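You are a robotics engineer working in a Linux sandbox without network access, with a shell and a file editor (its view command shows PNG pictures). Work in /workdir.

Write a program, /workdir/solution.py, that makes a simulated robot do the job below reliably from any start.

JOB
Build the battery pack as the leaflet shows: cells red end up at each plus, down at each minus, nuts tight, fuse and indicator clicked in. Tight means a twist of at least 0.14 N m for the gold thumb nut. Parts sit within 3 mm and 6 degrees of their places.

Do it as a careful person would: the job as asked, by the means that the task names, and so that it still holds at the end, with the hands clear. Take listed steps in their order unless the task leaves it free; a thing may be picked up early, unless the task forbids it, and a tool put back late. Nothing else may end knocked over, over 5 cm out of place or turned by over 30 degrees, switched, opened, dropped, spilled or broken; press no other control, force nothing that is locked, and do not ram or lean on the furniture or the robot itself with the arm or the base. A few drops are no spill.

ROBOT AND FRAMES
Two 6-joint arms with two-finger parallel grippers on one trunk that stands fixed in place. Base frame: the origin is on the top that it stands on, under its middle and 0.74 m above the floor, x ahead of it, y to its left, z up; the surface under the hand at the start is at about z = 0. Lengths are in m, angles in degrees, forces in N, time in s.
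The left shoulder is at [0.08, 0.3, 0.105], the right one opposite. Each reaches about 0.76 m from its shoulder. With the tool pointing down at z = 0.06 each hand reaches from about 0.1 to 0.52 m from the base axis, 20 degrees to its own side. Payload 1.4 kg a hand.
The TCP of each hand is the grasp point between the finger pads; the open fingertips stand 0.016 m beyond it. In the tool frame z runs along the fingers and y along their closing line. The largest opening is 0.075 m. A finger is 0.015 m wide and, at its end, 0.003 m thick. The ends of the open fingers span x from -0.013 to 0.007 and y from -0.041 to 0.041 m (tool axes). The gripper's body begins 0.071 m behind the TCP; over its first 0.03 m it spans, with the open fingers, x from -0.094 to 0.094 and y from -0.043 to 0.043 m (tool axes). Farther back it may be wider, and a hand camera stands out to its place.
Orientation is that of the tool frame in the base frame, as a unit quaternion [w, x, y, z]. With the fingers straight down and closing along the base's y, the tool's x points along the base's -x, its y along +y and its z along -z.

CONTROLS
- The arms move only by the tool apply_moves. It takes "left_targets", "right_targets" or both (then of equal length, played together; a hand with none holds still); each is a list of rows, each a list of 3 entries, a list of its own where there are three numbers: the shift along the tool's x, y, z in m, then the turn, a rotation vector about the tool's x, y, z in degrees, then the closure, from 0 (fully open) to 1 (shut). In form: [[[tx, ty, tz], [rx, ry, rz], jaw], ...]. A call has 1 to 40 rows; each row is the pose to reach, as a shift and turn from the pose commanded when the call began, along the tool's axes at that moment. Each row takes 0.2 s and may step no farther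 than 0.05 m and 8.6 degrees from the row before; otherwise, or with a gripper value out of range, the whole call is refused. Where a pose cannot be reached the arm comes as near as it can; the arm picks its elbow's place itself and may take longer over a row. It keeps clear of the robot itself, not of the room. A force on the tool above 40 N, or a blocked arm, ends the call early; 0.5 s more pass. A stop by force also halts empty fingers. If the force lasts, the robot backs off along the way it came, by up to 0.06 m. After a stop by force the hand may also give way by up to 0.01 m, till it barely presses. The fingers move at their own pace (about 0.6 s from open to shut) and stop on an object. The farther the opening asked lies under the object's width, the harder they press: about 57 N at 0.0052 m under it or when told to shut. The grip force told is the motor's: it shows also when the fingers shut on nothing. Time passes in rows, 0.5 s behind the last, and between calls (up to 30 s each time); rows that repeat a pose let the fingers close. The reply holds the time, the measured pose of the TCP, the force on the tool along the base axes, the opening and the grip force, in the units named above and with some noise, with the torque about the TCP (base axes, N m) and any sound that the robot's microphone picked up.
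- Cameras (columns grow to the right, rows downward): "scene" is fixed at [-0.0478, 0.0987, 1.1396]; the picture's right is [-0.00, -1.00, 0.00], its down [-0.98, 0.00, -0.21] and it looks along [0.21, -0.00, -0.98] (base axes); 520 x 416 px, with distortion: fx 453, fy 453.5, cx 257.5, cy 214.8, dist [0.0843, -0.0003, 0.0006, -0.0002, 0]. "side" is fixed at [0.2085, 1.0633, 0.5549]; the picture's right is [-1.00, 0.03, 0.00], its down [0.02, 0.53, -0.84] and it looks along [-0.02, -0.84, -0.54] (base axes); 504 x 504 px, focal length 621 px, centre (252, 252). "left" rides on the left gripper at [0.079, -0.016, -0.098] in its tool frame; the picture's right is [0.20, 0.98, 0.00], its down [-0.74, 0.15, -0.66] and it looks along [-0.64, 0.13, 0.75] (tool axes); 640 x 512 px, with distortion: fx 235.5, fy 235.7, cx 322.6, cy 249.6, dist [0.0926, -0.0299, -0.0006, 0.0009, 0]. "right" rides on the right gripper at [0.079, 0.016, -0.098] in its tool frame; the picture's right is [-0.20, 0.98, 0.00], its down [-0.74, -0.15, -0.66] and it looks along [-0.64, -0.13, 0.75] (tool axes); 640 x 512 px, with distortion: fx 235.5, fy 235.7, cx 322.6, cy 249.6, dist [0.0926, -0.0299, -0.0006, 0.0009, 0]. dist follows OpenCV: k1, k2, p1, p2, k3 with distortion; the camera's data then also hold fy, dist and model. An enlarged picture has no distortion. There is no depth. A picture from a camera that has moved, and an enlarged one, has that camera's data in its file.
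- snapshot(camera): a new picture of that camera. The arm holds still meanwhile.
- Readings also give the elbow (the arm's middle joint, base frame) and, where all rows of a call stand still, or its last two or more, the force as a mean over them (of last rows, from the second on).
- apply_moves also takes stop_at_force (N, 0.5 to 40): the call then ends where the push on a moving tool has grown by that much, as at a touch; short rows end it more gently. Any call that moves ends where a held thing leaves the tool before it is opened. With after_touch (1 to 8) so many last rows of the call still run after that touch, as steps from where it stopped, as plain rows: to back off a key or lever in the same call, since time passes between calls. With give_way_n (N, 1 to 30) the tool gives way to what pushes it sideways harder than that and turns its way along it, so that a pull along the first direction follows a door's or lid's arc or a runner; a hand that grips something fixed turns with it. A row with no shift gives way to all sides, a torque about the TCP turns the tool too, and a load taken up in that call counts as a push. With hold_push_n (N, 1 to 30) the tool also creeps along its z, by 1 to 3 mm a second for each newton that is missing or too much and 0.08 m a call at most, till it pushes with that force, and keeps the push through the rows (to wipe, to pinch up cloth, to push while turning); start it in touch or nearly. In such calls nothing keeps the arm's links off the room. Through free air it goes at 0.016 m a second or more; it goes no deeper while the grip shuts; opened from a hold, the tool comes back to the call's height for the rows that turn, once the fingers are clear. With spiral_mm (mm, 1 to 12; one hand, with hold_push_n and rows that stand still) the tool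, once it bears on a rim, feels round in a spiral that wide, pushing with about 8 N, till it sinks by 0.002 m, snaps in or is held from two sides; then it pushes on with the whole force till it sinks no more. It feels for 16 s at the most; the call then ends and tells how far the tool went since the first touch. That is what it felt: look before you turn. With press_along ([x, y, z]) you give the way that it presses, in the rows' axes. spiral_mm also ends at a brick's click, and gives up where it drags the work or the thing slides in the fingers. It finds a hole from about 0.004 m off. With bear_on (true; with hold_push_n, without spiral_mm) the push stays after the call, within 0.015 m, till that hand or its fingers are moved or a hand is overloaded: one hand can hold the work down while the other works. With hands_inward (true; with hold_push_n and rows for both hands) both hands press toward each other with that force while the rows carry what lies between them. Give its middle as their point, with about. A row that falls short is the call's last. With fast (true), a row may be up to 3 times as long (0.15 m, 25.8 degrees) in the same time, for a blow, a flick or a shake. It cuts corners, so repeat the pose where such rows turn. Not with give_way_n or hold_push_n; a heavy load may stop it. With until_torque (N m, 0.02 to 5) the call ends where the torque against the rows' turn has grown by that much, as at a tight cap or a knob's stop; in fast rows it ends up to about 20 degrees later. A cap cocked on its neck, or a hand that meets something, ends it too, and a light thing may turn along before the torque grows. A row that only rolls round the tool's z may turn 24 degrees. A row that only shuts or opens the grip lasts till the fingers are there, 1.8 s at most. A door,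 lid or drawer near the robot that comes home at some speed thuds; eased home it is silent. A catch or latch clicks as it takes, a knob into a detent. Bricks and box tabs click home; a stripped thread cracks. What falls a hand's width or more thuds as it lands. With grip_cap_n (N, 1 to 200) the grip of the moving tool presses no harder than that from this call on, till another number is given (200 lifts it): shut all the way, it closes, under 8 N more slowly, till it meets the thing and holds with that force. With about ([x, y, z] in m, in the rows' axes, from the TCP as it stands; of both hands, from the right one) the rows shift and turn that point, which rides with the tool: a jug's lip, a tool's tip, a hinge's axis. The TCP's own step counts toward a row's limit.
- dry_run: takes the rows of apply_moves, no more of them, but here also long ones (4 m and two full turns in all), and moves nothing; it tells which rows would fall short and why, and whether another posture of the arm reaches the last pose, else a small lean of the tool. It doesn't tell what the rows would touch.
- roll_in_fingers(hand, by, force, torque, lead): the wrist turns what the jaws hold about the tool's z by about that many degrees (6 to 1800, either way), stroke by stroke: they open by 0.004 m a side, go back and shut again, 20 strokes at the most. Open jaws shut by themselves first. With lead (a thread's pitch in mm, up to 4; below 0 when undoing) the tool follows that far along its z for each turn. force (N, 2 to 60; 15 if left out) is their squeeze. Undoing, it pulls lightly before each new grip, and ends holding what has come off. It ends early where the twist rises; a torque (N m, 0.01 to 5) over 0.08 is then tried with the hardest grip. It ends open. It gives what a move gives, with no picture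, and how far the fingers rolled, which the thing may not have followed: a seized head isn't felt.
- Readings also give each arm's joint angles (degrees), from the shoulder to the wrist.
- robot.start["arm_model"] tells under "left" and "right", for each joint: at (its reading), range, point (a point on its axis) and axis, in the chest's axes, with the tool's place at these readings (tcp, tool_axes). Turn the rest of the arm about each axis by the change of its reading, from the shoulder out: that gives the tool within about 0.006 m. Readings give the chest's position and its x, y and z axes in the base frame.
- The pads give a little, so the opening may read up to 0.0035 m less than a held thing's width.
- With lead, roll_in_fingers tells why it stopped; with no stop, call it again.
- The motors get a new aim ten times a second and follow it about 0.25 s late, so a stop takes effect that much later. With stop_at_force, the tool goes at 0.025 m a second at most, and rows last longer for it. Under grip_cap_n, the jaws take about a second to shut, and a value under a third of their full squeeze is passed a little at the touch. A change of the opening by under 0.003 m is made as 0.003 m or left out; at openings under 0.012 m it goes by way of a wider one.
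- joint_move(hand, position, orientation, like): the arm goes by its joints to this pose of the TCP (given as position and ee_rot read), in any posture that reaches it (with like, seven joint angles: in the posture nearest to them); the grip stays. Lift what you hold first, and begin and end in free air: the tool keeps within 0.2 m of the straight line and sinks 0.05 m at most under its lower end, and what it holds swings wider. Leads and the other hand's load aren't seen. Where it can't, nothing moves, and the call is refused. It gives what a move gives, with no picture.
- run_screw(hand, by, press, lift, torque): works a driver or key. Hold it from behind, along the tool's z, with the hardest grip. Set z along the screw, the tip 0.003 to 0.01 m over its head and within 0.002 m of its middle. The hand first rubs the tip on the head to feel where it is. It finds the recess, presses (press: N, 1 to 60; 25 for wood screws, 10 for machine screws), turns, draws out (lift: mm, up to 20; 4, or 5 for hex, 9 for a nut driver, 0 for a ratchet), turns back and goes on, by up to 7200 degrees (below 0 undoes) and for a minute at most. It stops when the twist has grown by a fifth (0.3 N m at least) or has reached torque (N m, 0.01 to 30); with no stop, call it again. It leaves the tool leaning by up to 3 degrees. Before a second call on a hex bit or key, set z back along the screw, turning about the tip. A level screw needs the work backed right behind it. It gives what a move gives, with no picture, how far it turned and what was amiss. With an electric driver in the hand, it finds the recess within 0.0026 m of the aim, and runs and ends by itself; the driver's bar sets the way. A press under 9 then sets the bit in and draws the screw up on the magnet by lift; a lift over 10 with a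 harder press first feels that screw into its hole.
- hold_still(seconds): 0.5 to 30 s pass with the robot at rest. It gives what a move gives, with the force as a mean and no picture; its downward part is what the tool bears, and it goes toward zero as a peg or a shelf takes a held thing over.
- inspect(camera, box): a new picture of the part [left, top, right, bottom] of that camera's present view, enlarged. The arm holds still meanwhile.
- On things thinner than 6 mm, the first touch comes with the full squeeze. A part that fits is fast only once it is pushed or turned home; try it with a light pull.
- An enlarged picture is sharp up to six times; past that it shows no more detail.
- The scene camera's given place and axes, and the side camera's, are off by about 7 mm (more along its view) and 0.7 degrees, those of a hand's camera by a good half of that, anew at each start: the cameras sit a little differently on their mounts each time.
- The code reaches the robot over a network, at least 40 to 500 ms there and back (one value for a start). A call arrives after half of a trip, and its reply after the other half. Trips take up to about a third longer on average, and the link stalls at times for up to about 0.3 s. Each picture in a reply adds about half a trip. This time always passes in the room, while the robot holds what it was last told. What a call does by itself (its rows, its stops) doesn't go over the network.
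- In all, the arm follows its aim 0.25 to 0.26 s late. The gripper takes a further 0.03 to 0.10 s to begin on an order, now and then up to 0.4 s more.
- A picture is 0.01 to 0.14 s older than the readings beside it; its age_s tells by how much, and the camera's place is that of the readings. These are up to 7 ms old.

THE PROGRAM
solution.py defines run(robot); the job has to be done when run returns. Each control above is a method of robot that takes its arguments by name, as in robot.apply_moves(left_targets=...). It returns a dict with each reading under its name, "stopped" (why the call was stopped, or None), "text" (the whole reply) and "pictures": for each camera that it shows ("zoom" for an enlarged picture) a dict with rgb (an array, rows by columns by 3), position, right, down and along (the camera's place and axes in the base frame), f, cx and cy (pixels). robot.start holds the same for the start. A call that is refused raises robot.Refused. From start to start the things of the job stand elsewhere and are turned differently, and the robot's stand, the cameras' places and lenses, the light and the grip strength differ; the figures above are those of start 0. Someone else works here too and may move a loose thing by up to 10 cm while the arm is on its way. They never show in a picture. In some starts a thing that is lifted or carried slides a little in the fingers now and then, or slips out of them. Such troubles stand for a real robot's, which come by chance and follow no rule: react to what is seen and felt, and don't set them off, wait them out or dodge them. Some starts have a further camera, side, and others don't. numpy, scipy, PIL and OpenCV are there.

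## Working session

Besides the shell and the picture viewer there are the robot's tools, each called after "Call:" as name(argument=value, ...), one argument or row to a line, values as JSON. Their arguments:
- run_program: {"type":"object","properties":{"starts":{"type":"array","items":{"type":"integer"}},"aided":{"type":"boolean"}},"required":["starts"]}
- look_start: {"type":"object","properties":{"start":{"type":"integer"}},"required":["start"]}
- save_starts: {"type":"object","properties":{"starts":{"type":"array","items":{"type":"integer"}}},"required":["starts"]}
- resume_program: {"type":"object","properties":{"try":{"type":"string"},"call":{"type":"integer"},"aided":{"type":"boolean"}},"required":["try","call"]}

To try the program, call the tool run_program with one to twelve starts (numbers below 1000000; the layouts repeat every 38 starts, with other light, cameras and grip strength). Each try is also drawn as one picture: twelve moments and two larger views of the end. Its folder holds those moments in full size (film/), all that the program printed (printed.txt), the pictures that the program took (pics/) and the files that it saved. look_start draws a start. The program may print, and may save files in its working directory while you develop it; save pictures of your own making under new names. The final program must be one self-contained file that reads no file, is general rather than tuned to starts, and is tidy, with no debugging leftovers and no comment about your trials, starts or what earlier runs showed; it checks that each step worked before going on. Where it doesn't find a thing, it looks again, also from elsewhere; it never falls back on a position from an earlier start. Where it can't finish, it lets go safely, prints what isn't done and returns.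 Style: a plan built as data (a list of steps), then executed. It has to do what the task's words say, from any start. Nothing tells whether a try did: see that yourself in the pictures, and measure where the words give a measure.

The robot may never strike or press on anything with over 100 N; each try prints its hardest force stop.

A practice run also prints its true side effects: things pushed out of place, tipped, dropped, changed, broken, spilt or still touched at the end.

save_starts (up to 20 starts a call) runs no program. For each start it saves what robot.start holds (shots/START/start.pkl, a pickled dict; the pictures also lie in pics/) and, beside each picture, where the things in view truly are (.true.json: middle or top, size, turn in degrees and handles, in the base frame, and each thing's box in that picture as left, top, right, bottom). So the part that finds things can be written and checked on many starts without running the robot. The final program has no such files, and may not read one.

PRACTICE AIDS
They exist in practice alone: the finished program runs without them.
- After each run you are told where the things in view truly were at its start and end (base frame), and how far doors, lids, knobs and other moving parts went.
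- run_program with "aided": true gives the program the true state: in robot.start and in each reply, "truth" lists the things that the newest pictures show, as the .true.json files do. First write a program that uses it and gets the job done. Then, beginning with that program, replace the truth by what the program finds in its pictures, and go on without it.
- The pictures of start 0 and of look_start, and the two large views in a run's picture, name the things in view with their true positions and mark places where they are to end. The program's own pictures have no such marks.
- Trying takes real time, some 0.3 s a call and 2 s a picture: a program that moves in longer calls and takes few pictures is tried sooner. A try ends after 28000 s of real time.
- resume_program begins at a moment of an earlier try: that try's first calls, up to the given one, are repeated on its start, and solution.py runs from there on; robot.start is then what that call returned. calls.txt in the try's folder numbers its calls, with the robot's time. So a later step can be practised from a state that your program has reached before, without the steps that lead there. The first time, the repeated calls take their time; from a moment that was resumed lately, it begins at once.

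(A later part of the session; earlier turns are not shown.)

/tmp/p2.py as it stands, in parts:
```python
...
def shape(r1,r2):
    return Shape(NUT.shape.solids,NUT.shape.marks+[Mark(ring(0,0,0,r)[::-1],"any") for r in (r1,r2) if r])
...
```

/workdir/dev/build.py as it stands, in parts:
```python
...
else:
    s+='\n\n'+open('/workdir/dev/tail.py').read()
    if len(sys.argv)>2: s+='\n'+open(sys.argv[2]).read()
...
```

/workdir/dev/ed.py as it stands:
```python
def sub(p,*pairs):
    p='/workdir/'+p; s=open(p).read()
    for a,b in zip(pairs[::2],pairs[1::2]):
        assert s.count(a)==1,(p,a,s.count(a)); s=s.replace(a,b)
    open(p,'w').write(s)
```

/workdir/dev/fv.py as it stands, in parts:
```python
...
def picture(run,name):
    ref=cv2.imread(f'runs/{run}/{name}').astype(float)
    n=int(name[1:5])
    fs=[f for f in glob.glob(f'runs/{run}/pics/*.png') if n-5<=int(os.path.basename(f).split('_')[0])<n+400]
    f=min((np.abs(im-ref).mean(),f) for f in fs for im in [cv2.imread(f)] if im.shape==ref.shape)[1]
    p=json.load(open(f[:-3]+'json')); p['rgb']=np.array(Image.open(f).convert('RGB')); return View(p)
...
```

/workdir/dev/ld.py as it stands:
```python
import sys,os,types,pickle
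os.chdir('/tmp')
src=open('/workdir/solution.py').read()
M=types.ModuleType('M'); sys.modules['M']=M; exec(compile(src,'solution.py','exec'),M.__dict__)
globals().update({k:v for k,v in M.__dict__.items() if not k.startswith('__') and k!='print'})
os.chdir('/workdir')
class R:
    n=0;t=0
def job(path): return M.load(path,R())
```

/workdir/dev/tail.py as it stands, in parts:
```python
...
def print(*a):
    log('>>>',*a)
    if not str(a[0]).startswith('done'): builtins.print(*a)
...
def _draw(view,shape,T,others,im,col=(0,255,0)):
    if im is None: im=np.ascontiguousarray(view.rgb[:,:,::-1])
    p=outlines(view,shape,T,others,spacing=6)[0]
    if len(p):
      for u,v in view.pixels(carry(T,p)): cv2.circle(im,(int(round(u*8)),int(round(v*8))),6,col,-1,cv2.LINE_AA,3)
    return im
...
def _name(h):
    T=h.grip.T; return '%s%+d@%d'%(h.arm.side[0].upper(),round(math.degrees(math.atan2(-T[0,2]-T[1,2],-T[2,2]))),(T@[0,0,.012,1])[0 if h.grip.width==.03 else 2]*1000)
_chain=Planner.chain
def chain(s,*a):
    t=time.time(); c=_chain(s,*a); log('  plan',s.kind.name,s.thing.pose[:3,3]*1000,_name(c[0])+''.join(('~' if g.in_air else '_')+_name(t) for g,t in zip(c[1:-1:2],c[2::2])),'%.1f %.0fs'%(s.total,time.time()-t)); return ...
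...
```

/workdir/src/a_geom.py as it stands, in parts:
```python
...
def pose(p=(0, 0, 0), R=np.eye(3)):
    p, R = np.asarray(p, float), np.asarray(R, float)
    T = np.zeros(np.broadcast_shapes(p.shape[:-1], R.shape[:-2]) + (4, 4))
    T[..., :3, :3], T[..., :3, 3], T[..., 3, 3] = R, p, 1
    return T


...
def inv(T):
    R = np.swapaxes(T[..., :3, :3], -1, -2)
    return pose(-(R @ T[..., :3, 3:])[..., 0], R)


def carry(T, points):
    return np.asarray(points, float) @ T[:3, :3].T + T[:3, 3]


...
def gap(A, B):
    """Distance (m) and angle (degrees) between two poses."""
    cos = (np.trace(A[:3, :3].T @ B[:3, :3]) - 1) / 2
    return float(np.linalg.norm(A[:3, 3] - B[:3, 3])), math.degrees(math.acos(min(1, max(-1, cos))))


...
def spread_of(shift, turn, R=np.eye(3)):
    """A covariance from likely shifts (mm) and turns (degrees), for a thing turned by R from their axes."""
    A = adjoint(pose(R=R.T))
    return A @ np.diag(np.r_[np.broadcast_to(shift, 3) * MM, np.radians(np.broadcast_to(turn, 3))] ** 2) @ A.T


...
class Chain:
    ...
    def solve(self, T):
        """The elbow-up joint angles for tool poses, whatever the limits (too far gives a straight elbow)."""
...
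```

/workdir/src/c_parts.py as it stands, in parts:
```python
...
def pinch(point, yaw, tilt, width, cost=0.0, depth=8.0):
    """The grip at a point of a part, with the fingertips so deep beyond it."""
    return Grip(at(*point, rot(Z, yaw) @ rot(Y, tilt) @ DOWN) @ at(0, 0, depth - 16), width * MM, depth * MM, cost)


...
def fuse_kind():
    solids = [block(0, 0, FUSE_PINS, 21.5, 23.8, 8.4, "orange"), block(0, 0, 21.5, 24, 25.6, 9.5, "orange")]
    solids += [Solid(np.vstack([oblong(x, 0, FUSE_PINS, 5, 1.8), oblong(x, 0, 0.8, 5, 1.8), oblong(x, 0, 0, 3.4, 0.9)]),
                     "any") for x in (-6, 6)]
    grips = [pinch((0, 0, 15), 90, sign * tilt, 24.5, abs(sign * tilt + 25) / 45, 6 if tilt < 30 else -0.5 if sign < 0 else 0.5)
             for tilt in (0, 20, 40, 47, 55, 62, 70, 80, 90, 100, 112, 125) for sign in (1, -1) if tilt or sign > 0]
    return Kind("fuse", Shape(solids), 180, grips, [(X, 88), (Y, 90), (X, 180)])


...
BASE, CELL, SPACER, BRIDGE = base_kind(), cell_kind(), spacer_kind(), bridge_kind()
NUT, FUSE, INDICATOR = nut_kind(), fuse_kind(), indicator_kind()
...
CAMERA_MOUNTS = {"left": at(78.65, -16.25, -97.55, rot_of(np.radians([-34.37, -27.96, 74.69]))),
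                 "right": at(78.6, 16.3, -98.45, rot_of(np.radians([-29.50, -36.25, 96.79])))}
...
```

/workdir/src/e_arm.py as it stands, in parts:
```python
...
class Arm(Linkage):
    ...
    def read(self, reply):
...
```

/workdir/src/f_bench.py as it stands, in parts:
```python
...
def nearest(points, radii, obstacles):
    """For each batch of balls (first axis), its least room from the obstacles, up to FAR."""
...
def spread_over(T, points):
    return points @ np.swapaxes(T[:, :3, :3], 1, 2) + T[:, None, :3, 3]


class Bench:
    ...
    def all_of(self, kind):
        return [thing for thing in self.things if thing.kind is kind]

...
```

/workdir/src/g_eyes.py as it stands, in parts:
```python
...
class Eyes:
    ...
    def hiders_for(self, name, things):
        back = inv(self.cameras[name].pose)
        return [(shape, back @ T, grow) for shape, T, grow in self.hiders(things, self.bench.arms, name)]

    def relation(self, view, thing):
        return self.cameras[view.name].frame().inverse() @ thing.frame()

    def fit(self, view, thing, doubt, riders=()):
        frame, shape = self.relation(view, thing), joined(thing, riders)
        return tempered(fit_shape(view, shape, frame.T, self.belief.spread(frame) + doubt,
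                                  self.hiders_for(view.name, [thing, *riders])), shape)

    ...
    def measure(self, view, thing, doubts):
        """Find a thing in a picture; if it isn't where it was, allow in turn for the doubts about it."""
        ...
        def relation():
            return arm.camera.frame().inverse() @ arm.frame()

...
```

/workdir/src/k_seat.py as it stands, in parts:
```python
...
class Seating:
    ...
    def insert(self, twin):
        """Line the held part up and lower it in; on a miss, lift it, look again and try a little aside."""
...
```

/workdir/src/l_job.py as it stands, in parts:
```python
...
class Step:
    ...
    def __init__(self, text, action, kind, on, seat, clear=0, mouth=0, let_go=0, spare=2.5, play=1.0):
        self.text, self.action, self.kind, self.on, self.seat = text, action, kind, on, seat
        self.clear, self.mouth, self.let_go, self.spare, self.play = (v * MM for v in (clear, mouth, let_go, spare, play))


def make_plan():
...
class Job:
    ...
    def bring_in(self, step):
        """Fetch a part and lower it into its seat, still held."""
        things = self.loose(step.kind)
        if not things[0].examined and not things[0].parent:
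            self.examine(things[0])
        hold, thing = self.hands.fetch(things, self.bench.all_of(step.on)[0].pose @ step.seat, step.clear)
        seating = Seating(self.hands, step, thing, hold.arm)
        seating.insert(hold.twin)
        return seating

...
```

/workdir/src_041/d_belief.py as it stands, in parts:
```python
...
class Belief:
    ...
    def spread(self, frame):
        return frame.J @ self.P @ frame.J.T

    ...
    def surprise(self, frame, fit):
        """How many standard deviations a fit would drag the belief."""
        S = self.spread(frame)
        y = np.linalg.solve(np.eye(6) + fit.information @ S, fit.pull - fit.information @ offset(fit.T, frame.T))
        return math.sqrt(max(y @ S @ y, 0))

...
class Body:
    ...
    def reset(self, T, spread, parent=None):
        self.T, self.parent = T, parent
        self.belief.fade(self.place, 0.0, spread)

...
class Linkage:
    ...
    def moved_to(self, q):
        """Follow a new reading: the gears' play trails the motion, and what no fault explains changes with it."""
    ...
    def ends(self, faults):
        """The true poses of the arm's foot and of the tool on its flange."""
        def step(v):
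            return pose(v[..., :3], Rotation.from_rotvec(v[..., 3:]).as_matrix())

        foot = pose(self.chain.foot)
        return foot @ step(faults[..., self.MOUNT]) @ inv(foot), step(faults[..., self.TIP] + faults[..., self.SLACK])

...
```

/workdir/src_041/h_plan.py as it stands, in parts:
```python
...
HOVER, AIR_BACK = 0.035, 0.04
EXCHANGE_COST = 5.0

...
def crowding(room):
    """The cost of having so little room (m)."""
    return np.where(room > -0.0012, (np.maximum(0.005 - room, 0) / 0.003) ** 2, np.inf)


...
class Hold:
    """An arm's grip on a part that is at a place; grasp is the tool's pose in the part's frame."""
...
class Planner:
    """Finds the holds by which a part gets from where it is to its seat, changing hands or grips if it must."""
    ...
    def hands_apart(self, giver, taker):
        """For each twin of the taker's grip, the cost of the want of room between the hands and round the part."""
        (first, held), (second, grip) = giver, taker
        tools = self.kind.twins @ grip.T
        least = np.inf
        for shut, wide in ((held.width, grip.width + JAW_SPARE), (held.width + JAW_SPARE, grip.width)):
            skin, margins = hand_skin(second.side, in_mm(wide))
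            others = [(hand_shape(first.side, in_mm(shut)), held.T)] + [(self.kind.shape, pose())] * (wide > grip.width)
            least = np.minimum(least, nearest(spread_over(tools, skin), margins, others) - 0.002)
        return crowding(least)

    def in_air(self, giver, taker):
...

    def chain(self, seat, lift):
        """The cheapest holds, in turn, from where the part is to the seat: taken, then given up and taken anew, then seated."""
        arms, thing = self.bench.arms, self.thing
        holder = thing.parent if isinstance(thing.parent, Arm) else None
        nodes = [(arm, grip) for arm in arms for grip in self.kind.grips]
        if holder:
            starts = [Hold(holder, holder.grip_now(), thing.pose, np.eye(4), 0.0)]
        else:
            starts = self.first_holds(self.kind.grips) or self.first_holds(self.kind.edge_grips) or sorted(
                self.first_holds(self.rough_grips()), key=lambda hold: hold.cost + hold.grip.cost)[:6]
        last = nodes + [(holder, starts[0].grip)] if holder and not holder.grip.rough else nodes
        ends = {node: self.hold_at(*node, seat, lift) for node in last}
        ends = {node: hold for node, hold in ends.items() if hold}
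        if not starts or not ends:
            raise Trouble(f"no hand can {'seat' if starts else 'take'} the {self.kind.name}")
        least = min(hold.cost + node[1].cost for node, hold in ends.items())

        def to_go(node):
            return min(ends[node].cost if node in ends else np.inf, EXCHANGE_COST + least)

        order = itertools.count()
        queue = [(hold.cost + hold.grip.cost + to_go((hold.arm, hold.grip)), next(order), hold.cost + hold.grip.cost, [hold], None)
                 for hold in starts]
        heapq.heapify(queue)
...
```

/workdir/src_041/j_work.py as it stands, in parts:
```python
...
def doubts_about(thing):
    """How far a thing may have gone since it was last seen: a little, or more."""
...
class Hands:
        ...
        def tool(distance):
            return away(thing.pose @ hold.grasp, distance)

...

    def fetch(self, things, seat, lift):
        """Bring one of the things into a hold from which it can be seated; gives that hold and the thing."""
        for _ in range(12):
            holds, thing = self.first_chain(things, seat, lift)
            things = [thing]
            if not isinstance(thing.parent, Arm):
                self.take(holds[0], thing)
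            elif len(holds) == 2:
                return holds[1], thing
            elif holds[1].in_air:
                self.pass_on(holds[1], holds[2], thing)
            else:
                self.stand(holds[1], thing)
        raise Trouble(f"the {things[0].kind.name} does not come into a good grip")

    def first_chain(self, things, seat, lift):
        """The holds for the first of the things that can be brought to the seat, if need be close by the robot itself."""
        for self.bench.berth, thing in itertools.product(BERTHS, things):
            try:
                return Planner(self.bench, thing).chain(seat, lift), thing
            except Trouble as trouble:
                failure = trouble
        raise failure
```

```bash
cd /workdir && for d in runs/048_* runs/041_*; do echo $d $(stat -c %y $d/solution.py | cut -c12-19) $(stat -c %y $d/s1_*.pkl | cut -c12-19) $(stat -c %y $d/log.txt | cut -c12-19) $(tail -1 $d/log.txt | cut -c1-40); done; cat src/f_bench.py
```

```text
runs/048_start40 23:56:26 23:58:05 00:30:19 c1274 t1315 END real 2032
runs/048_start43 23:56:12 23:57:45 00:33:31 c1406 t1493 END real 2238
runs/048_start47 23:56:12 23:58:51 00:42:01 c1756 t1767 END real 2748
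runs/048_start50 23:56:12 23:57:56 00:39:34 c1410 t1836 END real 2601
runs/048_start56 23:56:11 23:57:57 00:48:04 c1610 t1930 END real 3112
runs/048_start58 23:56:24 23:58:11 00:41:50 c1417 t1951 END real 2725
runs/041_start19 20:49:26 20:52:12 21:46:38 c1687 t2474 END real 3431
runs/041_start24 20:49:26 20:51:26 21:11:40 c925 t1057 END real 1333
runs/041_start25 20:49:26 20:51:35 21:14:42 c956 t1196 END real 1514
runs/041_start3 20:49:26 20:51:24 21:15:42 c966 t1282 END real 1575
runs/041_start30 20:49:45 20:52:00 21:27:00 c1277 t1918 END real 2234
runs/041_start31 20:49:47 20:51:55 21:15:15 c1024 t1380 END real 1526
from scipy import ndimage

from e_arm import *

# --------------------------------------------- the bench: room and routes

FAR, ALOOF = 0.03, 0.045
JOINT_ROOM = 2.0
BERTHS = (0.009, 0.003, -0.003)
UPPER_ARM_RADII = np.array([46, 44, 40, 38, 36, 36, 36]) * MM
POLE = Shape([turned(0, 0, [(0, 45), (95, 45)], "none", 10),
              Solid(np.vstack([ring(0, 0, 90, 28, 8), ring(-190, 0, 620, 28, 8)]), "none")])
TURRET = Shape([Solid(np.vstack([oblong(-9, 0, 0, 58, 248), oblong(0, 0, 61, 84, 180)]), "none"), block(0, 0, 0, 5, 76, 204, "none"),
                turned(0, 0, [(0, 42), (105, 58), (140, 42)], "none", 12)])

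GRID = 0.01
GROUND = np.stack(np.meshgrid(np.arange(0, 0.8, GRID), np.arange(-1, 1, GRID), [0.0], indexing="ij"), -1)[:, :, 0]


class Terrain:
    """Heights over the ground's grid, as one obstacle."""

    def __init__(self, heights):
        free = heights[..., None] < np.arange(GRID / 2, 0.5, GRID)
        self.field = ndimage.distance_transform_edt(free, GRID) - GRID / 2
        self.half = np.array(free.shape) * GRID / 2
        self.middle = GROUND[0, 0] + self.half

    def distance(self, points, far):
        cells = ((points - GROUND[0, 0]) / GRID + [0.5, 0.5, 0]).astype(int)
        return np.minimum(self.field[tuple(np.clip(cells, 0, np.array(self.field.shape) - 1).T)], far)


def backdrop(foot):
    """The heights of a slope, like a leaflet's, that begins so far ahead."""
    return np.clip((GROUND[..., 0] - foot) * 1.63, 0, 0.27)


def ball_chain(joints, count=(7, 7, 3)):
    """Balls along an arm's upper arm, forearm and wrist: their middles and radii."""
    middles = [joints[..., k:k + 1, :] + np.linspace(0, 1, n)[:, None] * (joints[..., k + 1:k + 2, :] - joints[..., k:k + 1, :])
               for k, n in enumerate(count)]
    return np.concatenate(middles, -2), np.repeat(LINK_RADII, count)


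def nearest(points, radii, obstacles):
    """For each batch of balls (first axis), its least room from the obstacles, up to FAR."""
    room = np.full(len(points), FAR)
    low, high = points.min(1), points.max(1)
    reach = FAR + float(np.max(radii))
    for shape, T in obstacles:
        middle, half = carry(T, shape.middle), np.abs(T[:3, :3]) @ shape.half + reach
        near = ((low < middle + half) & (high > middle - half)).all(1)
        if near.any():
            d = shape.distance(carry(inv(T), points[near].reshape(-1, 3)), reach).reshape(-1, points.shape[1])
            room[near] = np.minimum(room[near], (d - radii).min(1))
    return room


def from_balls(points, radii, middles, sizes):
    d2 = (points ** 2).sum(-1)[..., None] - 2 * points @ np.swapaxes(middles, -1, -2) + (middles ** 2).sum(-1)[..., None, :]
    return ((np.sqrt(np.maximum(d2, 0)) - sizes).min(-1) - radii).min(-1)


def spread_over(T, points):
    return points @ np.swapaxes(T[:, :3, :3], 1, 2) + T[:, None, :3, 3]


class Bench:
    """The arms, the things round them, and the room between them."""

    def __init__(self, robot):
        self.robot = robot
        self.belief = Belief()
        self.arms = [Arm(robot, self.belief, side) for side in ("left", "right")]
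        self.things, self.lost = [], {}
        self.clutter = Terrain(np.maximum(backdrop(0.4), 0.085 * (GROUND[..., 0] > 0.05)))
        self.bare = np.zeros(GROUND.shape[:2], bool)
        self.berth = BERTHS[0]
        self.rng = np.random.default_rng(0)

    def other(self, arm):
        return self.arms[arm is self.arms[0]]

    def add(self, kind, T, spread):
        """A thing is found: a new one, or one that was lost."""
        for thing in reversed(self.lost):
            if thing.kind is kind:
                thing.reset(T, spread)
                self.things += [thing] + self.lost.pop(thing)
                return thing
        self.things.append(Thing(self.belief, kind, T, spread))
        return self.things[-1]

    def lose(self, thing):
        """Forget where a thing is; what is fitted to the base goes with it."""
        for arm in self.arms:
            if arm.held is thing:
                arm.held = None
        thing.step, thing.examined = None, False
        self.lost[thing] = self.pack()[1:] if thing.kind is BASE else []
        self.things = [other for other in self.things if other is not thing and other not in self.lost[thing]]

    def pack(self):
        return self.all_of(BASE) + [thing for thing in self.things if thing.step]

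    def all_of(self, kind):
        return [thing for thing in self.things if thing.kind is kind]

    def feet(self):
        return [(TURRET, arm.ends(arm.faults)[0] @ pose(arm.chain.foot)) for arm in self.arms]

    def obstacles(self, without=()):
        return [(POLE, pose()), (self.clutter, pose())] + [(thing.shape, thing.pose) for thing in self.things if thing not in without]

    def self_room(self, arm, q, skin):
        """The room between points on a tool and the robot's body or its own arm, as the robot reckons it from the readings q."""
        joints, T = arm.chain.links(q)
        points = spread_over(T, skin)
        return np.minimum(nearest(points, self.berth, [(POLE, pose())] + [(TURRET, pose(each.chain.foot)) for each in self.arms]),
                          from_balls(points[:, ::2], self.berth, ball_chain(joints)[0][:, :7], UPPER_ARM_RADII))

    def room(self, arm, q, opening, obstacles, load=None, mate=None):
        """The least room (m) round an arm at each of the readings q.

        load is the kind and pose of a part in its tool, mate the other arm's readings and opening."""
        q = np.atleast_2d(q)
        joints, T = arm.posture(q)
        skin, margins = hand_skin(arm.side, opening)
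        if load is not None:
            skin = np.vstack([skin, carry(load[1], load[0].skin)])
            margins = np.r_[margins, np.zeros(len(load[0].skin))]
        points = spread_over(T, skin)
        balls, radii = ball_chain(joints)
        rooms = [(points[..., 2] - margins).min(1), nearest(points, self.berth - 0.004, self.feet()), self.self_room(arm, q, skin)]
        rooms += [(np.abs(q - barred).max(1) - BAR) * MM for barred in arm.barred]
        if mate is not None:
            other = self.other(arm)
            its_joints, its_tool = other.posture(mate[0])
            obstacles = obstacles + [(hand_shape(other.side, mate[1]), its_tool)]
            its_balls, its_skin = ball_chain(its_joints)[0], carry(its_tool, hand_skin(other.side, mate[1])[0][::4])
            aloof = np.minimum(np.arange(len(radii)) * ALOOF / 4, ALOOF)
            rooms += [from_balls(points[:, ::4], 0, its_balls, radii + aloof), from_balls(balls, radii + aloof, its_skin, np.zeros(1)),
                      from_balls(balls, radii + ALOOF / 2, its_balls, radii)]
        rooms += [nearest(points, margins, obstacles), nearest(balls[:, 3:], radii[3:] + 0.006, obstacles)]
        return np.min(rooms, 0)

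    def own_room(self, arm, q, opening):
        load = None if arm.held is None else (arm.held.kind, arm.held.T)
        other = self.other(arm)
        return self.room(arm, q, opening, self.obstacles([arm.held]), load, (other.q, other.opening))

    def free_spots(self, kind):
        """Places on the bare table where a part may be stood."""
        spots = GROUND[1::2, 1::2][ndimage.binary_erosion(self.bare, iterations=3)[1::2, 1::2]]
        spots = spots[(spots[:, 0] > 0.1) & (spots[:, 0] < 0.47)]
        room = nearest(spots[:, None] + 0.004 * Z, np.array([kind.shape.half[:2].max() + 0.02]), self.obstacles() + self.feet())
        return spots[room > 0.02][:, :2]

    def leg(self, arm, a, b):
        """Readings at short steps from a to b."""
        T = arm.chain.tool(np.linspace(a, b, 5))
        length = sum(max(far / 0.012, turn / 4.0) for far, turn in map(gap, T, T[1:]))
        return np.linspace(a, b, math.ceil(length) + 2)

    def routes(self, start, goal):
        """Chains of readings from start to goal, the plain ones first."""
        def raised(q, by):
            return q + by * np.array([0, -1, 0.12, 0.25, 0, 0])

        lifts = (0, 3, 7, 12, 20, 30)
        for a, b in sorted(((a, b) for a in lifts for b in lifts), key=lambda ab: sum(ab) + 0.3 * abs(ab[0] - ab[1])):
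            yield [start, raised(start, a), raised(goal, b), goal]
        for _ in range(250):
            a, b = self.rng.choice(lifts, 2)
            via = start + self.rng.uniform(0.2, 0.8, 6) * (goal - start)
            via[1:4] = self.rng.uniform([-45, 70, 30], [15, 125, 85])
            first, last = (raised(q, by) + self.rng.normal(0, by / 4, 6) for q, by in ((start, a), (goal, b)))
            yield [start, first, via, last, goal]

    def route(self, arm, goal, opening, wanted=0.016):
        """Readings from here to the goal that keep clear of everything, and the room at each."""
        ends = np.array([arm.q, goal])
        tips, rooms = arm.chain.tool(ends), self.own_room(arm, ends, opening)
        legs, limits = {}, arm.chain.limits

        def slack(a, b):
            key = a.tobytes() + b.tobytes()
            if key not in legs:
                q = self.leg(arm, a, b)
                T, room = arm.chain.tool(q), self.own_room(arm, q, opening)
                way = np.linalg.norm(
                    (T[:, None, :3] - tips[:, :3]) * [0.04, 0.04, 0.04, 1], axis=(2, 3))
                need = np.minimum((np.minimum(rooms, wanted) - 0.0015 + 0.15 * way).min(1), wanted)
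                legs[key] = (q, room, (room - need).min())
            return legs[key]

        best = (-np.inf, None)
        for chain in self.routes(arm.q, goal):
            chain[1:-1] = [np.clip(q, limits[:, 0] + JOINT_ROOM, limits[:, 1] - JOINT_ROOM) if np.abs(q - end).max() > 1e-9 else end
                           for q, end in zip(chain[1:-1], [chain[0]] * (len(chain) - 3) + [chain[-1]])]
            pairs = [(a, b) for a, b in zip(chain, chain[1:]) if a is not b]
            least = np.inf
            for a, b in sorted(pairs, key=lambda ab: np.abs(ab[0] - ab[1]).max()):
                least = min(least, slack(a, b)[2])
                if least <= best[0]:
                    break
            else:
                best = (least, [slack(a, b) for a, b in pairs])
                if least >= 0:
                    break
        if best[0] < -0.007:
            raise Trouble(f"no clear way for the {arm.side} arm")
        return best[1]

    def paced(self, arm, legs):
        """The aims, one a row, along the legs of a route: close together where there is little room."""
        aims = []
        for q, room, _ in legs:
            T = arm.chain.tool(q)
            pace = np.clip(1.6 * np.minimum(room[1:], room[:-1]), 0.012, ROW_SHIFT)
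            rows = np.r_[0, np.cumsum([max(far / step, turn / min(ROW_TURN, 350 * step))
                                       for (far, turn), step in zip(map(gap, T, T[1:]), pace)])]
            share = np.interp(np.linspace(0, rows[-1], math.ceil(rows[-1] + 1e-6) + 1), rows, np.linspace(0, 1, len(q)))
            aims += list(arm.chain.tool(q[0] + np.outer(share[1:], q[-1] - q[0])))
        return aims

    def travel(self, arm, goal, opening=None):
        """Take an arm to the readings goal by a clear way that the robot agrees to."""
        arm.take_aim()
        wide = arm.opening if opening is None else int(round(opening / MM))
        wide = arm.opening if arm.held is None and wide < arm.opening - 25 else wide
        for _ in range(5):
            aims = self.paced(arm, self.route(arm, goal, wide))
            balks = arm.balks_at(aims)
            if not balks:
                if opening is not None:
                    arm.jaw = float(np.clip(1 - opening / FULL_OPENING, 0, 1))
                arm.trim = np.zeros(6)
                return arm.follow(aims)
            arm.barred += balks[::3]
            if np.abs(balks[-1] - goal).max() < BAR:
                arm.barred.append(goal)
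                break
        raise Trouble(f"the robot itself is in the {arm.side} arm's way")
```

```bash
cd /workdir && cat src/b_sight.py
```

```text
import copy
import math

import cv2
import numpy as np
from scipy.linalg import block_diag
from scipy.spatial import ConvexHull

from a_geom import *

# ------------------------------------------------------------------- sight

# What rises from outside an outline to inside it: weights for log red, green and blue, and its full value.
CUES = {"red": (1.3, -1.3, 0, 1.3), "teal": (-1.4, 1.4, 0, 1.1), "yellow": (0.6, 0.6, -1.2, 1.5),
        "gold": (0.2, 2.2, -2.4, 1.6), "orange": (1.1, 0, -1.1, 0.9), "blue": (-1.1, 0, 1.1, 0.9),
        "hole": (-0.6, -0.6, 1.2, 1.5), "dark": (-0.9, -0.9, -0.9, 99), "bright": (0.9, 0.9, 0.9, 99),
        "any": (0, 0, 0, 0), "none": (0, 0, 0, 0)}
GLARE = math.log(218 + 12)
EDGE_TRUST = 0.3
EDGE_SWELL = 0.6


class View:
    """A picture with its camera."""

    def __init__(self, picture):
        self.rgb = picture["rgb"]
        axes = np.array([picture["right"], picture["down"], picture["along"]], float).T
        u, _, vt = np.linalg.svd(axes)
        self.told = pose(picture["position"], u @ vt)
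        self.pose = self.told
        self.f = np.array([picture["f"], picture.get("fy", picture["f"])], float)
        self.c = np.array([picture["cx"], picture["cy"]], float)
        self.dist = np.array(picture.get("dist", np.zeros(5)), float)
        self.size = np.array(self.rgb.shape[1::-1])
        self.smooth = cv2.GaussianBlur(self.rgb.astype(np.float32), (0, 0), 0.8)

    def pixels(self, points):
        """Pixels of points given in the camera's frame."""
        x = points[:, :2] / np.maximum(points[:, 2:], 1e-3)
        if self.dist.any():
            r2 = np.minimum((x * x).sum(1, keepdims=True), 3.0)
            x = x * (1 + self.dist[0] * r2 + self.dist[1] * r2 * r2)
        return x * self.f + self.c

    def project(self, points):
        return self.pixels(carry(inv(self.pose), np.atleast_2d(points)))

    def rays(self, uv):
        """Directions in the base frame through pixels."""
        seen = (np.atleast_2d(np.asarray(uv, float)) - self.c) / self.f
        x = seen
        for _ in range(8 if self.dist.any() else 0):
            r2 = np.minimum((x * x).sum(1, keepdims=True), 3.0)
            x = seen / (1 + self.dist[0] * r2 + self.dist[1] * r2 * r2)
        return np.c_[x, np.ones(len(x))] @ self.pose[:3, :3].T

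    def at_height(self, uv, z):
        d = self.rays(uv)
        return self.pose[:3, 3] + d * ((z - self.pose[2, 3]) / np.minimum(d[:, 2:], -1e-3))

    def within(self, uv, margin=0):
        return ((uv >= margin) & (uv <= self.size - 1 - margin)).all(-1)

    def around(self, uv, reach):
        """The part of the view within so many pixels of a pixel."""
        (left, top), (right, bottom) = np.clip([uv - reach, uv + reach], 0, self.size).astype(int)
        part = copy.copy(self)
        part.smooth, part.c = self.smooth[top:bottom, left:right], self.c - [left, top]
        part.size = np.array([right - left, bottom - top])
        return part

    def covered(self, shapes):
        """The pixels that shapes cover; each comes with its pose and a margin."""
        mask = np.zeros(self.size[::-1], np.uint8)
        for shape, T, grow in shapes:
            for solid in shape.solids:
                local = carry(inv(self.pose) @ T, solid.corners)
                if local[:, 2].min() > 0.02:
                    hull = cv2.convexHull(np.clip(self.pixels(local), -9999, 9999).astype(np.int32))
                    cv2.fillConvexPoly(mask, hull, 1)
                    cv2.polylines(mask, [hull], True, 1, int(2 * grow * self.f[0] / local[:, 2].mean()) + 1)
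        return mask > 0


class Solid:
    """A convex piece of a thing, given by its corners in mm."""

    def __init__(self, corners, cue):
        self.corners = np.asarray(corners, float) * MM
        self.cue = cue
        self.hull = ConvexHull(self.corners)
        self.planes = np.unique(self.hull.equations.round(7), axis=0)
        self.middle = (self.corners.min(0) + self.corners.max(0)) / 2
        self.half = self.corners.max(0) - self.middle
        self.radius = np.linalg.norm(self.corners - self.middle, axis=1).max()

    def distance(self, points, far):
        """How far points are outside it, at the least; exact enough up to far."""
        d = np.linalg.norm(np.maximum(np.abs(points - self.middle) - self.half, 0), axis=1)
        near = d < far
        if near.any():
            faces = (points[near] @ self.planes[:, :3].T + self.planes[:, 3]).max(1)
            d[near] = np.where(d[near] > 0, np.maximum(d[near], faces), faces)
        return d

    def skin(self, spacing):
        """Points all over its surface, its corners first."""
        points = [self.corners]
        for a, b, c in self.corners[self.hull.simplices]:
            n = math.ceil(2 * max(np.linalg.norm(b - a), np.linalg.norm(c - a)) / spacing)
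            i, j = np.triu_indices(n + 1)
            points.append(a + np.outer(i / n, b - a) + np.outer(1 - j / n, c - a))
        points = np.vstack(points)
        cells = np.rint((points - self.middle) / (self.half / np.ceil(self.half / spacing)))
        return points[np.unique(cells, axis=0, return_index=True)[1]]

    def crossing(self, eye, points, grow=0.0):
        """Which rays from the eye through the points meet it, and where first (1: at the point)."""
        d = points - eye
        to = self.middle - eye
        near = to @ to - (d @ to) ** 2 / (d * d).sum(1) < (self.radius + abs(grow)) ** 2
        hit, first = np.zeros(len(d), bool), np.full(len(d), np.inf)
        if near.any():
            slope = d[near] @ self.planes[:, :3].T
            t = (grow - self.planes[:, 3] - self.planes[:, :3] @ eye) / np.where(slope == 0, 1e-12, slope)
            enter = np.where(slope < 0, t, -np.inf).max(1)
            leave = np.where(slope >= 0, t, np.inf).min(1)
            hit[near] = (enter < leave) & (leave > 0)
            first[near] = enter
        return hit, first


class Mark:
    """A flat outline on a thing (mm, anticlockwise from outside), maybe seen through a window."""

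    def __init__(self, outline, cue, window=None):
        self.outline = np.asarray(outline, float) * MM
        self.cue = cue
        self.window = None if window is None else np.asarray(window, float) * MM
        spokes = self.outline - self.outline.mean(0)
        self.normal = unit(np.cross(spokes, np.roll(spokes, -1, 0)).sum(0))


class Shape:
    def __init__(self, solids, marks=()):
        self.solids, self.marks = list(solids), list(marks)
        self.corners = np.vstack([s.corners for s in self.solids])
        self.middle = (self.corners.min(0) + self.corners.max(0)) / 2
        self.half = self.corners.max(0) - self.middle
        self.radius = float(np.linalg.norm(self.half))

    def distance(self, points, far):
        d = np.full(len(points), far)
        near = (np.abs(points - self.middle) < self.half + far).all(1)
        if near.any():
            d[near] = np.min([solid.distance(points[near], far) for solid in self.solids], 0)
        return d


def ring(x, y, z, r, n=24, phase=0.0):
    a = np.radians(phase) + np.arange(n) * 2 * math.pi / n
    return np.c_[x + r * np.cos(a), y + r * np.sin(a), np.full(n, float(z))]


def oblong(x, y, z, length, width, round_by=0.0):
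    signs = ((1, 1), (-1, 1), (-1, -1), (1, -1))
    steps = (0, 30, 60, 90) if round_by else (0,)
    return np.array([[x + i * (length / 2 - round_by) + round_by * math.cos(math.radians(90 * k + a)),
                      y + j * (width / 2 - round_by) + round_by * math.sin(math.radians(90 * k + a)), z]
                     for k, (i, j) in enumerate(signs) for a in steps])


def block(x, y, z0, z1, length, width, cue, round_by=0.0, bevel=0.0):
    layers = [(z0 + bevel, 0), (z1 - bevel, 0)] + ([(z0, bevel), (z1, bevel)] if bevel else [])
    return Solid(np.vstack([oblong(x, y, z, length - 2 * b, width - 2 * b, max(round_by - b, 0))
                            for z, b in layers]), cue)


def turned(x, y, profile, cue, n=24, phase=0.0):
    return Solid(np.vstack([ring(x, y, z, r, n, phase) for z, r in profile]), cue)


def along_outline(loop, uv, spacing):
    """Points at even spacing in the picture round a closed loop, and the loop's direction there."""
    step = np.roll(loop, -1, 0) - loop
    length = np.linalg.norm(np.roll(uv, -1, 0) - uv, axis=1)
    ends = np.cumsum(length)
    count = int(min(max(ends[-1] / spacing, 8), 400))
    s = (np.arange(count) + 0.5) * ends[-1] / count
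    k = np.minimum(np.searchsorted(ends, s), len(loop) - 1)
    part = 1 - (ends[k] - s) / np.maximum(length[k], 1e-9)
    return loop[k] + step[k] * part[:, None], step[k]


def seen_through(eye, points, loop):
    """Which rays from the eye through the points pass inside a convex loop."""
    sides = np.cross(loop - eye, np.roll(loop, -1, 0) - eye)
    side = (points - eye) @ sides.T
    return (side > 0).all(1) | (side < 0).all(1)


def outlines(view, shape, T, others=(), spacing=5.0):
    """The shape's visible outline points at the pose T (camera frame).

    Gives the points (shape's frame), the outward normals in the picture and the cues."""
    eye = inv(T)[:3, 3]
    found = []

    def add(loop, cue, own=None, through=None, depth=None):
        uv = view.pixels(carry(T, loop))
        p, d = along_outline(loop, uv, spacing)
        if through is not None:
            keep = seen_through(eye, p, through)
            p, d = p[keep], d[keep]
        area = np.sum(uv[:, 0] * np.roll(uv[:, 1], -1) - uv[:, 1] * np.roll(uv[:, 0], -1))
        near = np.ones(len(p)) if depth is None else (depth[0] - eye) @ depth[1] / ((p - eye) @ depth[1])
        found.append((p, d * np.sign(area), [cue] * len(p), np.full(len(p), -1 if own is None else own), near))

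    for k, solid in enumerate(shape.solids):
        local = carry(T, solid.corners)
        if solid.cue != "none" and local[:, 2].min() > 0.01:
            flat_uv = (local[:, :2] / local[:, 2:]).astype(np.float32)
            add(solid.corners[cv2.convexHull(flat_uv * 1000, returnPoints=False)[:, 0]], solid.cue, own=k)
    for mark in shape.marks:
        if unit(eye - mark.outline[0]) @ mark.normal > 0.15 and carry(T, mark.outline)[:, 2].min() > 0.01:
            if mark.window is None:
                add(mark.outline, mark.cue)
            else:
                add(mark.outline, mark.cue, through=mark.window, depth=(mark.window[0], mark.normal))
                add(mark.window, mark.cue, through=mark.outline)
    if not found:
        return np.zeros((0, 3)), np.zeros((0, 2)), np.array([], str)
    p, d, cue, own, near = (np.concatenate([f[i] for f in found]) for i in range(5))
    local = carry(T, p)
    keep = view.within(view.pixels(local), 3)
    reach = np.linalg.norm(p - eye, axis=1)
    for k, solid in enumerate(shape.solids):
        hit, first = solid.crossing(eye, p)
        hidden = hit & (first < near - np.where(own < 0, 0.003, 0.0003) / reach)
        keep &= (own == k) | ~(hidden | (hit & (own >= 0) & (cue == solid.cue)))
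    for other, where, grow in others:
        back = inv(where)
        there = carry(back, local)
        for solid in other.solids:
            hit, first = solid.crossing(back[:3, 3], there, grow)
            keep &= ~(hit & (first < near + grow / reach))
    p, d, cue, local = p[keep], d[keep], cue[keep], local[keep]
    ahead = local + d @ T[:3, :3].T * (1e-4 / np.linalg.norm(d, axis=1, keepdims=True))
    t = view.pixels(ahead) - view.pixels(local)
    t /= np.maximum(np.linalg.norm(t, axis=1, keepdims=True), 1e-9)
    return p, np.c_[t[:, 1], -t[:, 0]], cue


def cue_match(inner, outer, cue):
    """How well the log colours on both sides of outline points (first axis) suit their cues."""
    kinds = np.array([CUES[c] for c in cue], np.float32)
    full = kinds[:, 3:]
    shiny = (np.asarray(cue) == "gold")[:, None]
    inside, outside = (np.clip(np.einsum("nkc,nc->nk", log, kinds[:, :3])
                               + shiny * 10 * np.maximum(log[..., 0] - GLARE, 0), -full, full) for log in (inner, outer))
    match, plain = inside - outside, ~kinds.any(1)
    match[plain] = np.linalg.norm((inner - outer)[plain], axis=2) * 1.5
    return match / 0.5


def sample(image, uv):
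    uv = uv.astype(np.float32)
    return cv2.remap(image, uv[..., 0], uv[..., 1], cv2.INTER_LINEAR, borderMode=cv2.BORDER_REPLICATE)


def edges_along(view, uv, normal, cue, reach):
    """The strengths and exact places of the right kind of edges, pixel by pixel along each normal."""
    colour = sample(view.smooth, uv[:, None] + normal[:, None] * np.arange(-reach - 4, reach + 5)[None, :, None])
    slope = np.linalg.norm(colour[:, 4:-2] - colour[:, 2:-4], axis=2)
    log = np.log(colour + 12)
    left, mid, right = slope[:, :-2], slope[:, 1:-1], slope[:, 2:]
    peak = (mid >= left) & (mid > right)
    strength = np.clip(cue_match(log[:, 2:-6], log[:, 6:-2], cue), 0, 1) * mid / (mid + 8) * peak
    return strength, np.arange(-reach, reach + 1) + 0.5 * (right - left) / np.maximum(2 * mid - left - right, 1e-6) * peak


def picture_slopes(view, T, p):
    """The pixels of a shape's points, and how they move as the shape is nudged."""
    local = carry(T, p)
    uv = view.pixels(local)
    by_shift = np.stack([view.pixels(local + 1e-5 * e) - uv for e in T[:3, :3].T], 2) / 1e-5
    return uv, np.concatenate([by_shift, np.cross(p[:, None], by_shift)], 2)


class Fit:
    """A shape's pose in a camera's frame, what the picture tells of it, and how well it matched."""

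    def __init__(self, T, information=np.zeros((6, 6)), pull=np.zeros(6), score=0.0, count=0):
        self.T, self.information, self.pull, self.score, self.count = T, information, pull, score, count


class Fitter:
    """Lays a shape's outlines on a picture's edges, from a guess with the covariance spread."""

    def __init__(self, view, shape, guess, spread, others=()):
        self.view, self.shape, self.guess, self.spread, self.others = view, shape, guess, spread, others
        self.prior = np.linalg.inv(spread)
        self.rng = np.random.default_rng(0)

    def scatter(self, T, scale, count):
        """Random nudges of the pose T, how well each suits the picture, and how each moves the outline's pixels."""
        view = self.view
        p, normal, cue = outlines(view, self.shape, T, self.others, spacing=6)
        if len(p) < 8:
            return np.zeros((1, 6)), np.zeros(1), np.zeros((1, 1, 2))
        thin = slice(None, None, 1 + len(p) // 160)
        p, normal, cue = p[thin], normal[thin], cue[thin]
        uv, slopes = picture_slopes(view, T, p)
        trials = self.rng.standard_normal((count, 6)) @ np.linalg.cholesky(self.spread).T * scale
        trials[0] = 0
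        at = np.swapaxes(slopes @ trials.T, 1, 2)
        depth = float(np.clip(rms(at) / 3, 2.0, math.sqrt(max(np.linalg.eigvalsh(np.cov(uv.T))[0], 16)) / 2))
        shrink = depth / 2
        small = cv2.resize(view.smooth, None, fx=1 / shrink, fy=1 / shrink, interpolation=cv2.INTER_AREA)
        log = np.log(small + 12)
        inner, outer = (sample(log, (at + (uv + side * depth * normal)[:, None] + 0.5) / shrink - 0.5)
                        for side in (-1, 1))
        total = trials + offset(self.guess, T)
        return trials, np.tanh(cue_match(inner, outer, cue)).mean(0) - 0.003 * ((total @ self.prior) * total).sum(1), at

    def search(self, T, scale, count, keep=1):
        """The best of many random poses round T, and how many pixels they were spread over."""
        trials, merit, at = self.scatter(T, scale, count)
        best, loose = [], rms(at)
        for k in np.argsort(-merit)[:60]:
            if len(best) < keep and merit[k] > 0.7 * merit.max() and all(rms(at[:, k] - at[:, j]) > 0.6 * loose for j in best):
                best.append(k)
        return [nudge(T, trials[k]) for k in best or [0]], loose

    def polish(self, T, widths):
        prior = block_diag(self.prior, EDGE_SWELL ** -2)
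        swell = 0.0
        for width in widths:
            p, normal, cue = outlines(self.view, self.shape, T, self.others)
            if len(p) < 10:
                return Fit(self.guess)
            uv, slopes = picture_slopes(self.view, T, p)
            J = np.c_[np.einsum("ni,nij->nj", normal, slopes), np.ones(len(p))]
            strength, place = edges_along(self.view, uv, normal, cue, int(3 * width) + 1)
            step, rows, behind = np.r_[np.zeros(6), swell], np.arange(len(p)), np.r_[offset(self.guess, T), 0]
            for _ in range(4):
                like = strength * np.exp(-0.5 * ((place - (J @ step)[:, None]) / width) ** 2)
                best = like.argmax(1)
                weight = like[rows, best]
                information = (J.T * weight) @ J * EDGE_TRUST
                pull = (J.T * weight) @ place[rows, best] * EDGE_TRUST
                step = np.linalg.solve(information + prior, pull - prior @ behind)
            T, swell = nudge(T, step[:6]), step[6]
        share = information[:6, 6] / (information[6, 6] + prior[6, 6])
        return Fit(T, information[:6, :6] - np.outer(share, information[:6, 6]), (pull - information @ step)[:6],
                   float(np.minimum(weight / 0.5, 1).mean()), len(p))

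    def fit(self):
        starts, loose = self.search(self.guess, 1.3, 1500, keep=3)
        fits = []
        for T in starts if loose > 2.5 else [self.guess]:
            scale, left = 1.3, loose
            while left > 6:
                scale, left = scale * 0.45, left * 0.45
                T = self.search(T, scale, 500)[0][0]
            fits.append(self.polish(T, np.geomspace(np.clip(loose / 2, 3, 14), 1.2, 3 if loose < 6 else 7)))
            if fits[-1].score > 0.9:
                break
        return max(fits, key=lambda fit: fit.score)


def fit_shape(view, shape, guess, spread, others=()):
    return Fitter(view, shape, guess, spread, others).fit()
```

```bash
cd /workdir && cp -r src src_048 && cat > /tmp/e.py <<'E'
import sys; sys.path.insert(0,'/workdir/dev')
from ed import sub
sub('src/c_parts.py','''    grips = [pinch((0, 0, 15), 90, sign * tilt, 24.5, abs(sign * tilt + 25) / 45, 6 if tilt < 30 else -0.5 if sign < 0 else 0.5)
             for tilt in (0, 20, 40, 47, 55, 62, 70, 80, 90, 100, 112, 125) for sign in (1, -1) if tilt or sign > 0]
''','''    grips = [pinch((-1.5, 0, 19.5), 0, tilt, 9, abs(tilt) / 30, 4.5) for tilt in (0, 10, -10, 20, -20, 30, -30)]
    grips += [pinch((0, 0, 15), 90, sign * tilt, 24.5, 1 + min(abs(sign * tilt + 20), abs(tilt - 90)) / 45, 6 if tilt < 30 else 0)
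              for tilt in (0, 20, 40, 47, 55, 62, 70, 80, 90, 100, 112, 125) for sign in (1, -1) if tilt or sign > 0]
''')
sub('src/h_plan.py','''    def chain(self, seat, lift):
        """The cheapest holds, in turn, from where the part is to the seat: taken, then given up and taken anew, then seated."""
''','''    def chain(self, seat, lift, firm):
        """The cheapest holds, in turn, from where the part is to the seat: taken, then given up and taken anew, then seated.

        A part that needs a firm push is best seated with an upright tool."""
''','''        ends = {node: hold for node, hold in ends.items() if hold}
''','''        ends = {node: hold for node, hold in ends.items() if hold}
        for hold in ends.values():
            hold.cost += firm * SLANT_COST * (1 - hold.tool[2, 2] ** 2) ** 2
''','EXCHANGE_COST = 5.0','EXCHANGE_COST, SLANT_COST = 5.0, 40.0',
'''            least = np.minimum(least, nearest(spread_over(tools, skin), margins, others) - 0.002)
        return crowding(least)
''','''            least = np.minimum(least, nearest(spread_over(tools, skin), margins, others) - 0.002)
        return crowding(least - 0.004 * (np.abs(tools[:, :3, 1] @ held.T[:3, 1]) > 0.95))
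''')
sub('src/j_work.py','def fetch(self, things, seat, lift):','def fetch(self, things, seat, lift, firm):','self.first_chain(things, seat, lift)','self.first_chain(things, seat, lift, firm)',
'def first_chain(self, things, seat, lift):','def first_chain(self, things, seat, lift, firm):','.chain(seat, lift)','.chain(seat, lift, firm)')
sub('src/l_job.py','step.seat, step.clear)','step.seat, step.clear, step.firm)','''        self.clear, self.mouth,''','''        self.firm = action == "click_in"
        self.clear, self.mouth,''')
E
python3 /tmp/e.py && python3 - <<'E'
import re
p='/workdir/dev/tail.py'; s=open(p).read()
s=s.replace("'%s%+d@%d'%(h.arm.side[0].upper(),","'%s%s%+d@%d'%(h.arm.side[0].upper(),'f'*(h.grip.width<.01),")
open(p,'w').write(s)
E
python3 dev/build.py && cat > /tmp/a.py <<'E'
import sys,glob,time; sys.path.insert(0,'/workdir/dev')
from ld import *
M.log=lambda *a: builtins.print(*a)
first=True
for pk in sorted(glob.glob('runs/048*/s11*.pkl')+glob.glob('runs/041*/s1[12]*.pkl')):
    j=job(pk); b=j.bench
    fs=[t for t in b.all_of(FUSE) if not t.step]
    if not fs or not b.all_of(BRIDGE) or not b.all_of(BRIDGE)[0].step: continue
    th=fs[0]; p=Planner(b,th)
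    if first:
        first=False
        for g in FUSE.grips[7:]:
            print(M._name(Hold(b.arms[0],g,pose(),pose(),0)),[np.round(p.hands_apart((b.arms[0],g),(b.arms[1],f)),1).tolist() for f in FUSE.grips[:7]])
    print(pk,b.all_of(BASE)[0].pose[:2,3]); 
    try: p.chain(b.all_of(BRIDGE)[0].pose@make_plan()[11].seat,.019,True)
    except Trouble as e: print(e)
E
OMP_NUM_THREADS=1 python3 /tmp/a.py
```

```text
2967 lines
L+0@13 [[inf, inf], [inf, inf], [inf, inf], [inf, inf], [inf, inf], [inf, inf], [inf, inf]]
L+20@13 [[inf, inf], [inf, inf], [inf, inf], [inf, inf], [inf, inf], [inf, inf], [inf, inf]]
L-20@13 [[inf, inf], [inf, inf], [inf, inf], [inf, inf], [inf, inf], [inf, inf], [inf, inf]]
L+40@18 [[inf, inf], [inf, inf], [inf, inf], [inf, inf], [inf, inf], [inf, inf], [inf, inf]]
L-40@18 [[inf, inf], [inf, inf], [inf, inf], [inf, inf], [inf, inf], [inf, inf], [inf, inf]]
L+47@17 [[inf, inf], [inf, inf], [inf, inf], [inf, inf], [inf, inf], [inf, inf], [inf, inf]]
L-47@17 [[inf, inf], [inf, inf], [inf, inf], [inf, inf], [inf, inf], [inf, inf], [inf, inf]]
L+55@17 [[inf, inf], [inf, inf], [inf, inf], [inf, inf], [inf, inf], [inf, inf], [inf, inf]]
L-55@17 [[inf, inf], [inf, inf], [inf, inf], [inf, inf], [inf, inf], [inf, inf], [inf, inf]]
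L+62@16 [[inf, inf], [inf, inf], [inf, inf], [inf, inf], [inf, inf], [inf, inf], [inf, inf]]
L-62@16 [[inf, inf], [inf, inf], [inf, inf], [inf, inf], [inf, inf], [inf, inf], [inf, inf]]
L+70@16 [[inf, inf], [inf, inf], [3.2, 3.2], [inf, inf], [3.8, 3.8], [inf, inf], [inf, inf]]
L-70@16 [[inf, inf], [inf, inf], [inf, inf], [inf, inf], [inf, inf], [inf, inf], [inf, inf]]
L+80@15 [[3.4, 3.4], [inf, inf], [1.9, 1.9], [inf, inf], [2.5, 2.5], [inf, inf], [4.2, 4.2]]
L-80@15 [[inf, inf], [inf, inf], [inf, inf], [inf, inf], [inf, inf], [inf, inf], [inf, inf]]
L+90@15 [[2.6, 2.6], [3.8, 3.8], [1.3, 1.3], [inf, inf], [1.8, 1.8], [inf, inf], [3.2, 3.2]]
L-90@15 [[inf, inf], [inf, inf], [inf, inf], [inf, inf], [inf, inf], [inf, inf], [inf, inf]]
L+100@14 [[1.6, 1.6], [3.0, 3.0], [0.8, 0.8], [4.1, 4.1], [1.3, 1.3], [inf, inf], [1.7, 1.7]]
L-100@14 [[inf, inf], [inf, inf], [inf, inf], [inf, inf], [inf, inf], [inf, inf], [inf, inf]]
L+112@13 [[0.8, 0.8], [1.5, 1.5], [0.7, 0.7], [2.9, 2.9], [0.8, 0.8], [inf, inf], [1.0, 1.0]]
L-112@13 [[4.2, 4.2], [inf, inf], [2.8, 2.8], [inf, inf], [4.1, 4.1], [inf, inf], [inf, inf]]
L+125@12 [[0.8, 0.8], [1.3, 1.3], [0.5, 0.5], [2.2, 2.2], [0.3, 0.3], [inf, inf], [0.4, 0.4]]
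L-125@12 [[2.9, 2.9], [3.8, 3.8], [2.2, 2.2], [inf, inf], [2.9, 2.9], [inf, inf], [3.9, 3.9]]
runs/041_start19/s11_901.pkl [ 0.19 -0.01]
  plan fuse [ 70.83 140.51   3.02] Lf+0@19 0.3 1s
runs/041_start24/s11_827.pkl [0.3  0.07]
  plan fuse [241.97 272.85   2.84] Lf+0@19 0.3 0s
runs/041_start25/s11_776.pkl [0.29 0.03]
no hand can take the fuse
runs/041_start3/s11_870.pkl [0.29 0.46]
  plan fuse [120.44 682.91   3.81] L-90@15_R+100@14~Lf-10@19 15.5 34s
runs/041_start30/s11_959.pkl [0.33 0.63]
  plan fuse [204.29 812.25   4.22] L-55@17 22.8 16s
runs/041_start31/s11_867.pkl [0.17 0.01]
no hand can take the fuse
runs/048_start40/s11_1231.pkl [0.36 0.08]
  plan fuse [219.5  314.2    3.42] L+100@14~Rf-20@19 10.6 1s
runs/048_start43/s11_1280.pkl [ 0.31 -0.02]
  plan fuse [185.67 291.99   4.1 ] L+100@14~Rf-10@19 9.3 7s
runs/048_start47/s11_1618.pkl [0.3 0.1]
no hand can take the fuse
runs/048_start50/s11_1165.pkl [ 0.36 -0.17]
  plan fuse [205.65  41.79   3.92] L+100@14~Rf-10@19 9.3 4s
runs/048_start56/s11_1270.pkl [0.28 0.03]
  plan fuse [185.88 171.06   3.47] L+90@15~Rf-10@19 9.3 8s
runs/048_start58/s11_1226.pkl [0.3  0.04]
  plan fuse [235.2  262.01   3.44] L+100@14~Rf-20@19 10.4 1s
```

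```bash
cd /workdir && cat > /tmp/a.py <<'E'
import sys,glob,time; sys.path.insert(0,'/workdir/dev')
from ld import *
from fv import picture
def setup(run,pk,vg,vt,tilt):
    j=job('runs/%s/%s'%(run,pk)); b=j.bench; e=j.eyes; L,R=b.arms; th=b.all_of(FUSE)[0]
    def at_(arm,name):
        v=picture(run,name); arm.moved_to(arm.chain.solve(v.told@inv(CAMERA_MOUNTS[arm.side]))); v.name=arm.side; v.pose=arm.camera.pose; return v
    v=at_(L,vg); L.width=.0246; R.width=.0405; L.held=th
    th.reset(inv(pinch((0,0,15),90,tilt,24.5,0,.5).T),spread_of((1.5,.4,1.5),3),L)
    print('own',e.measure(v,th,doubts_about(th)).score)
    v=at_(R,vt); fr=e.relation(v,th); print('spread',np.sqrt(np.diag(b.belief.spread(fr)))*([1000]*3+[57.3]*3))
    ims=[]
    for k,d in enumerate(doubts_about(th)):
        f=e.fit(v,th,d); print(k,f.score,f.count,(carry(f.T,th.shape.middle)-carry(fr.T,th.shape.middle))*1000,gap(f.T,fr.T)[1],b.belief.surprise(fr,f))
        im=M._draw(v,th.shape,fr.T,e.hiders_for('right',[th]),None,(0,0,255)); ims.append(M._draw(v,th.shape,f.T,e.hiders_for('right',[th]),im))
    cv2.imwrite('view/m.png',np.hstack(ims)); print(v.rgb[300,330],v.rgb[260,330],v.rgb[340,300])
setup('048_start40','s11_1231.pkl','v1247.jpg','v1250.jpg',112)
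E
OMP_NUM_THREADS=1 python3 /tmp/a.py
```

```text
own 1.0
spread [0.64 0.95 0.69 1.13 0.66 1.93]
0 0.729912573055192 93 [-0.15 -0.5   0.65] 1.064548750399853 0.8045517895040631
1 0.6779765700872599 76 [-0.37 -7.22 20.82] 5.967896711697178 5.171693811253329
[246 201 174] [111  53  20] [113 104  88]
```

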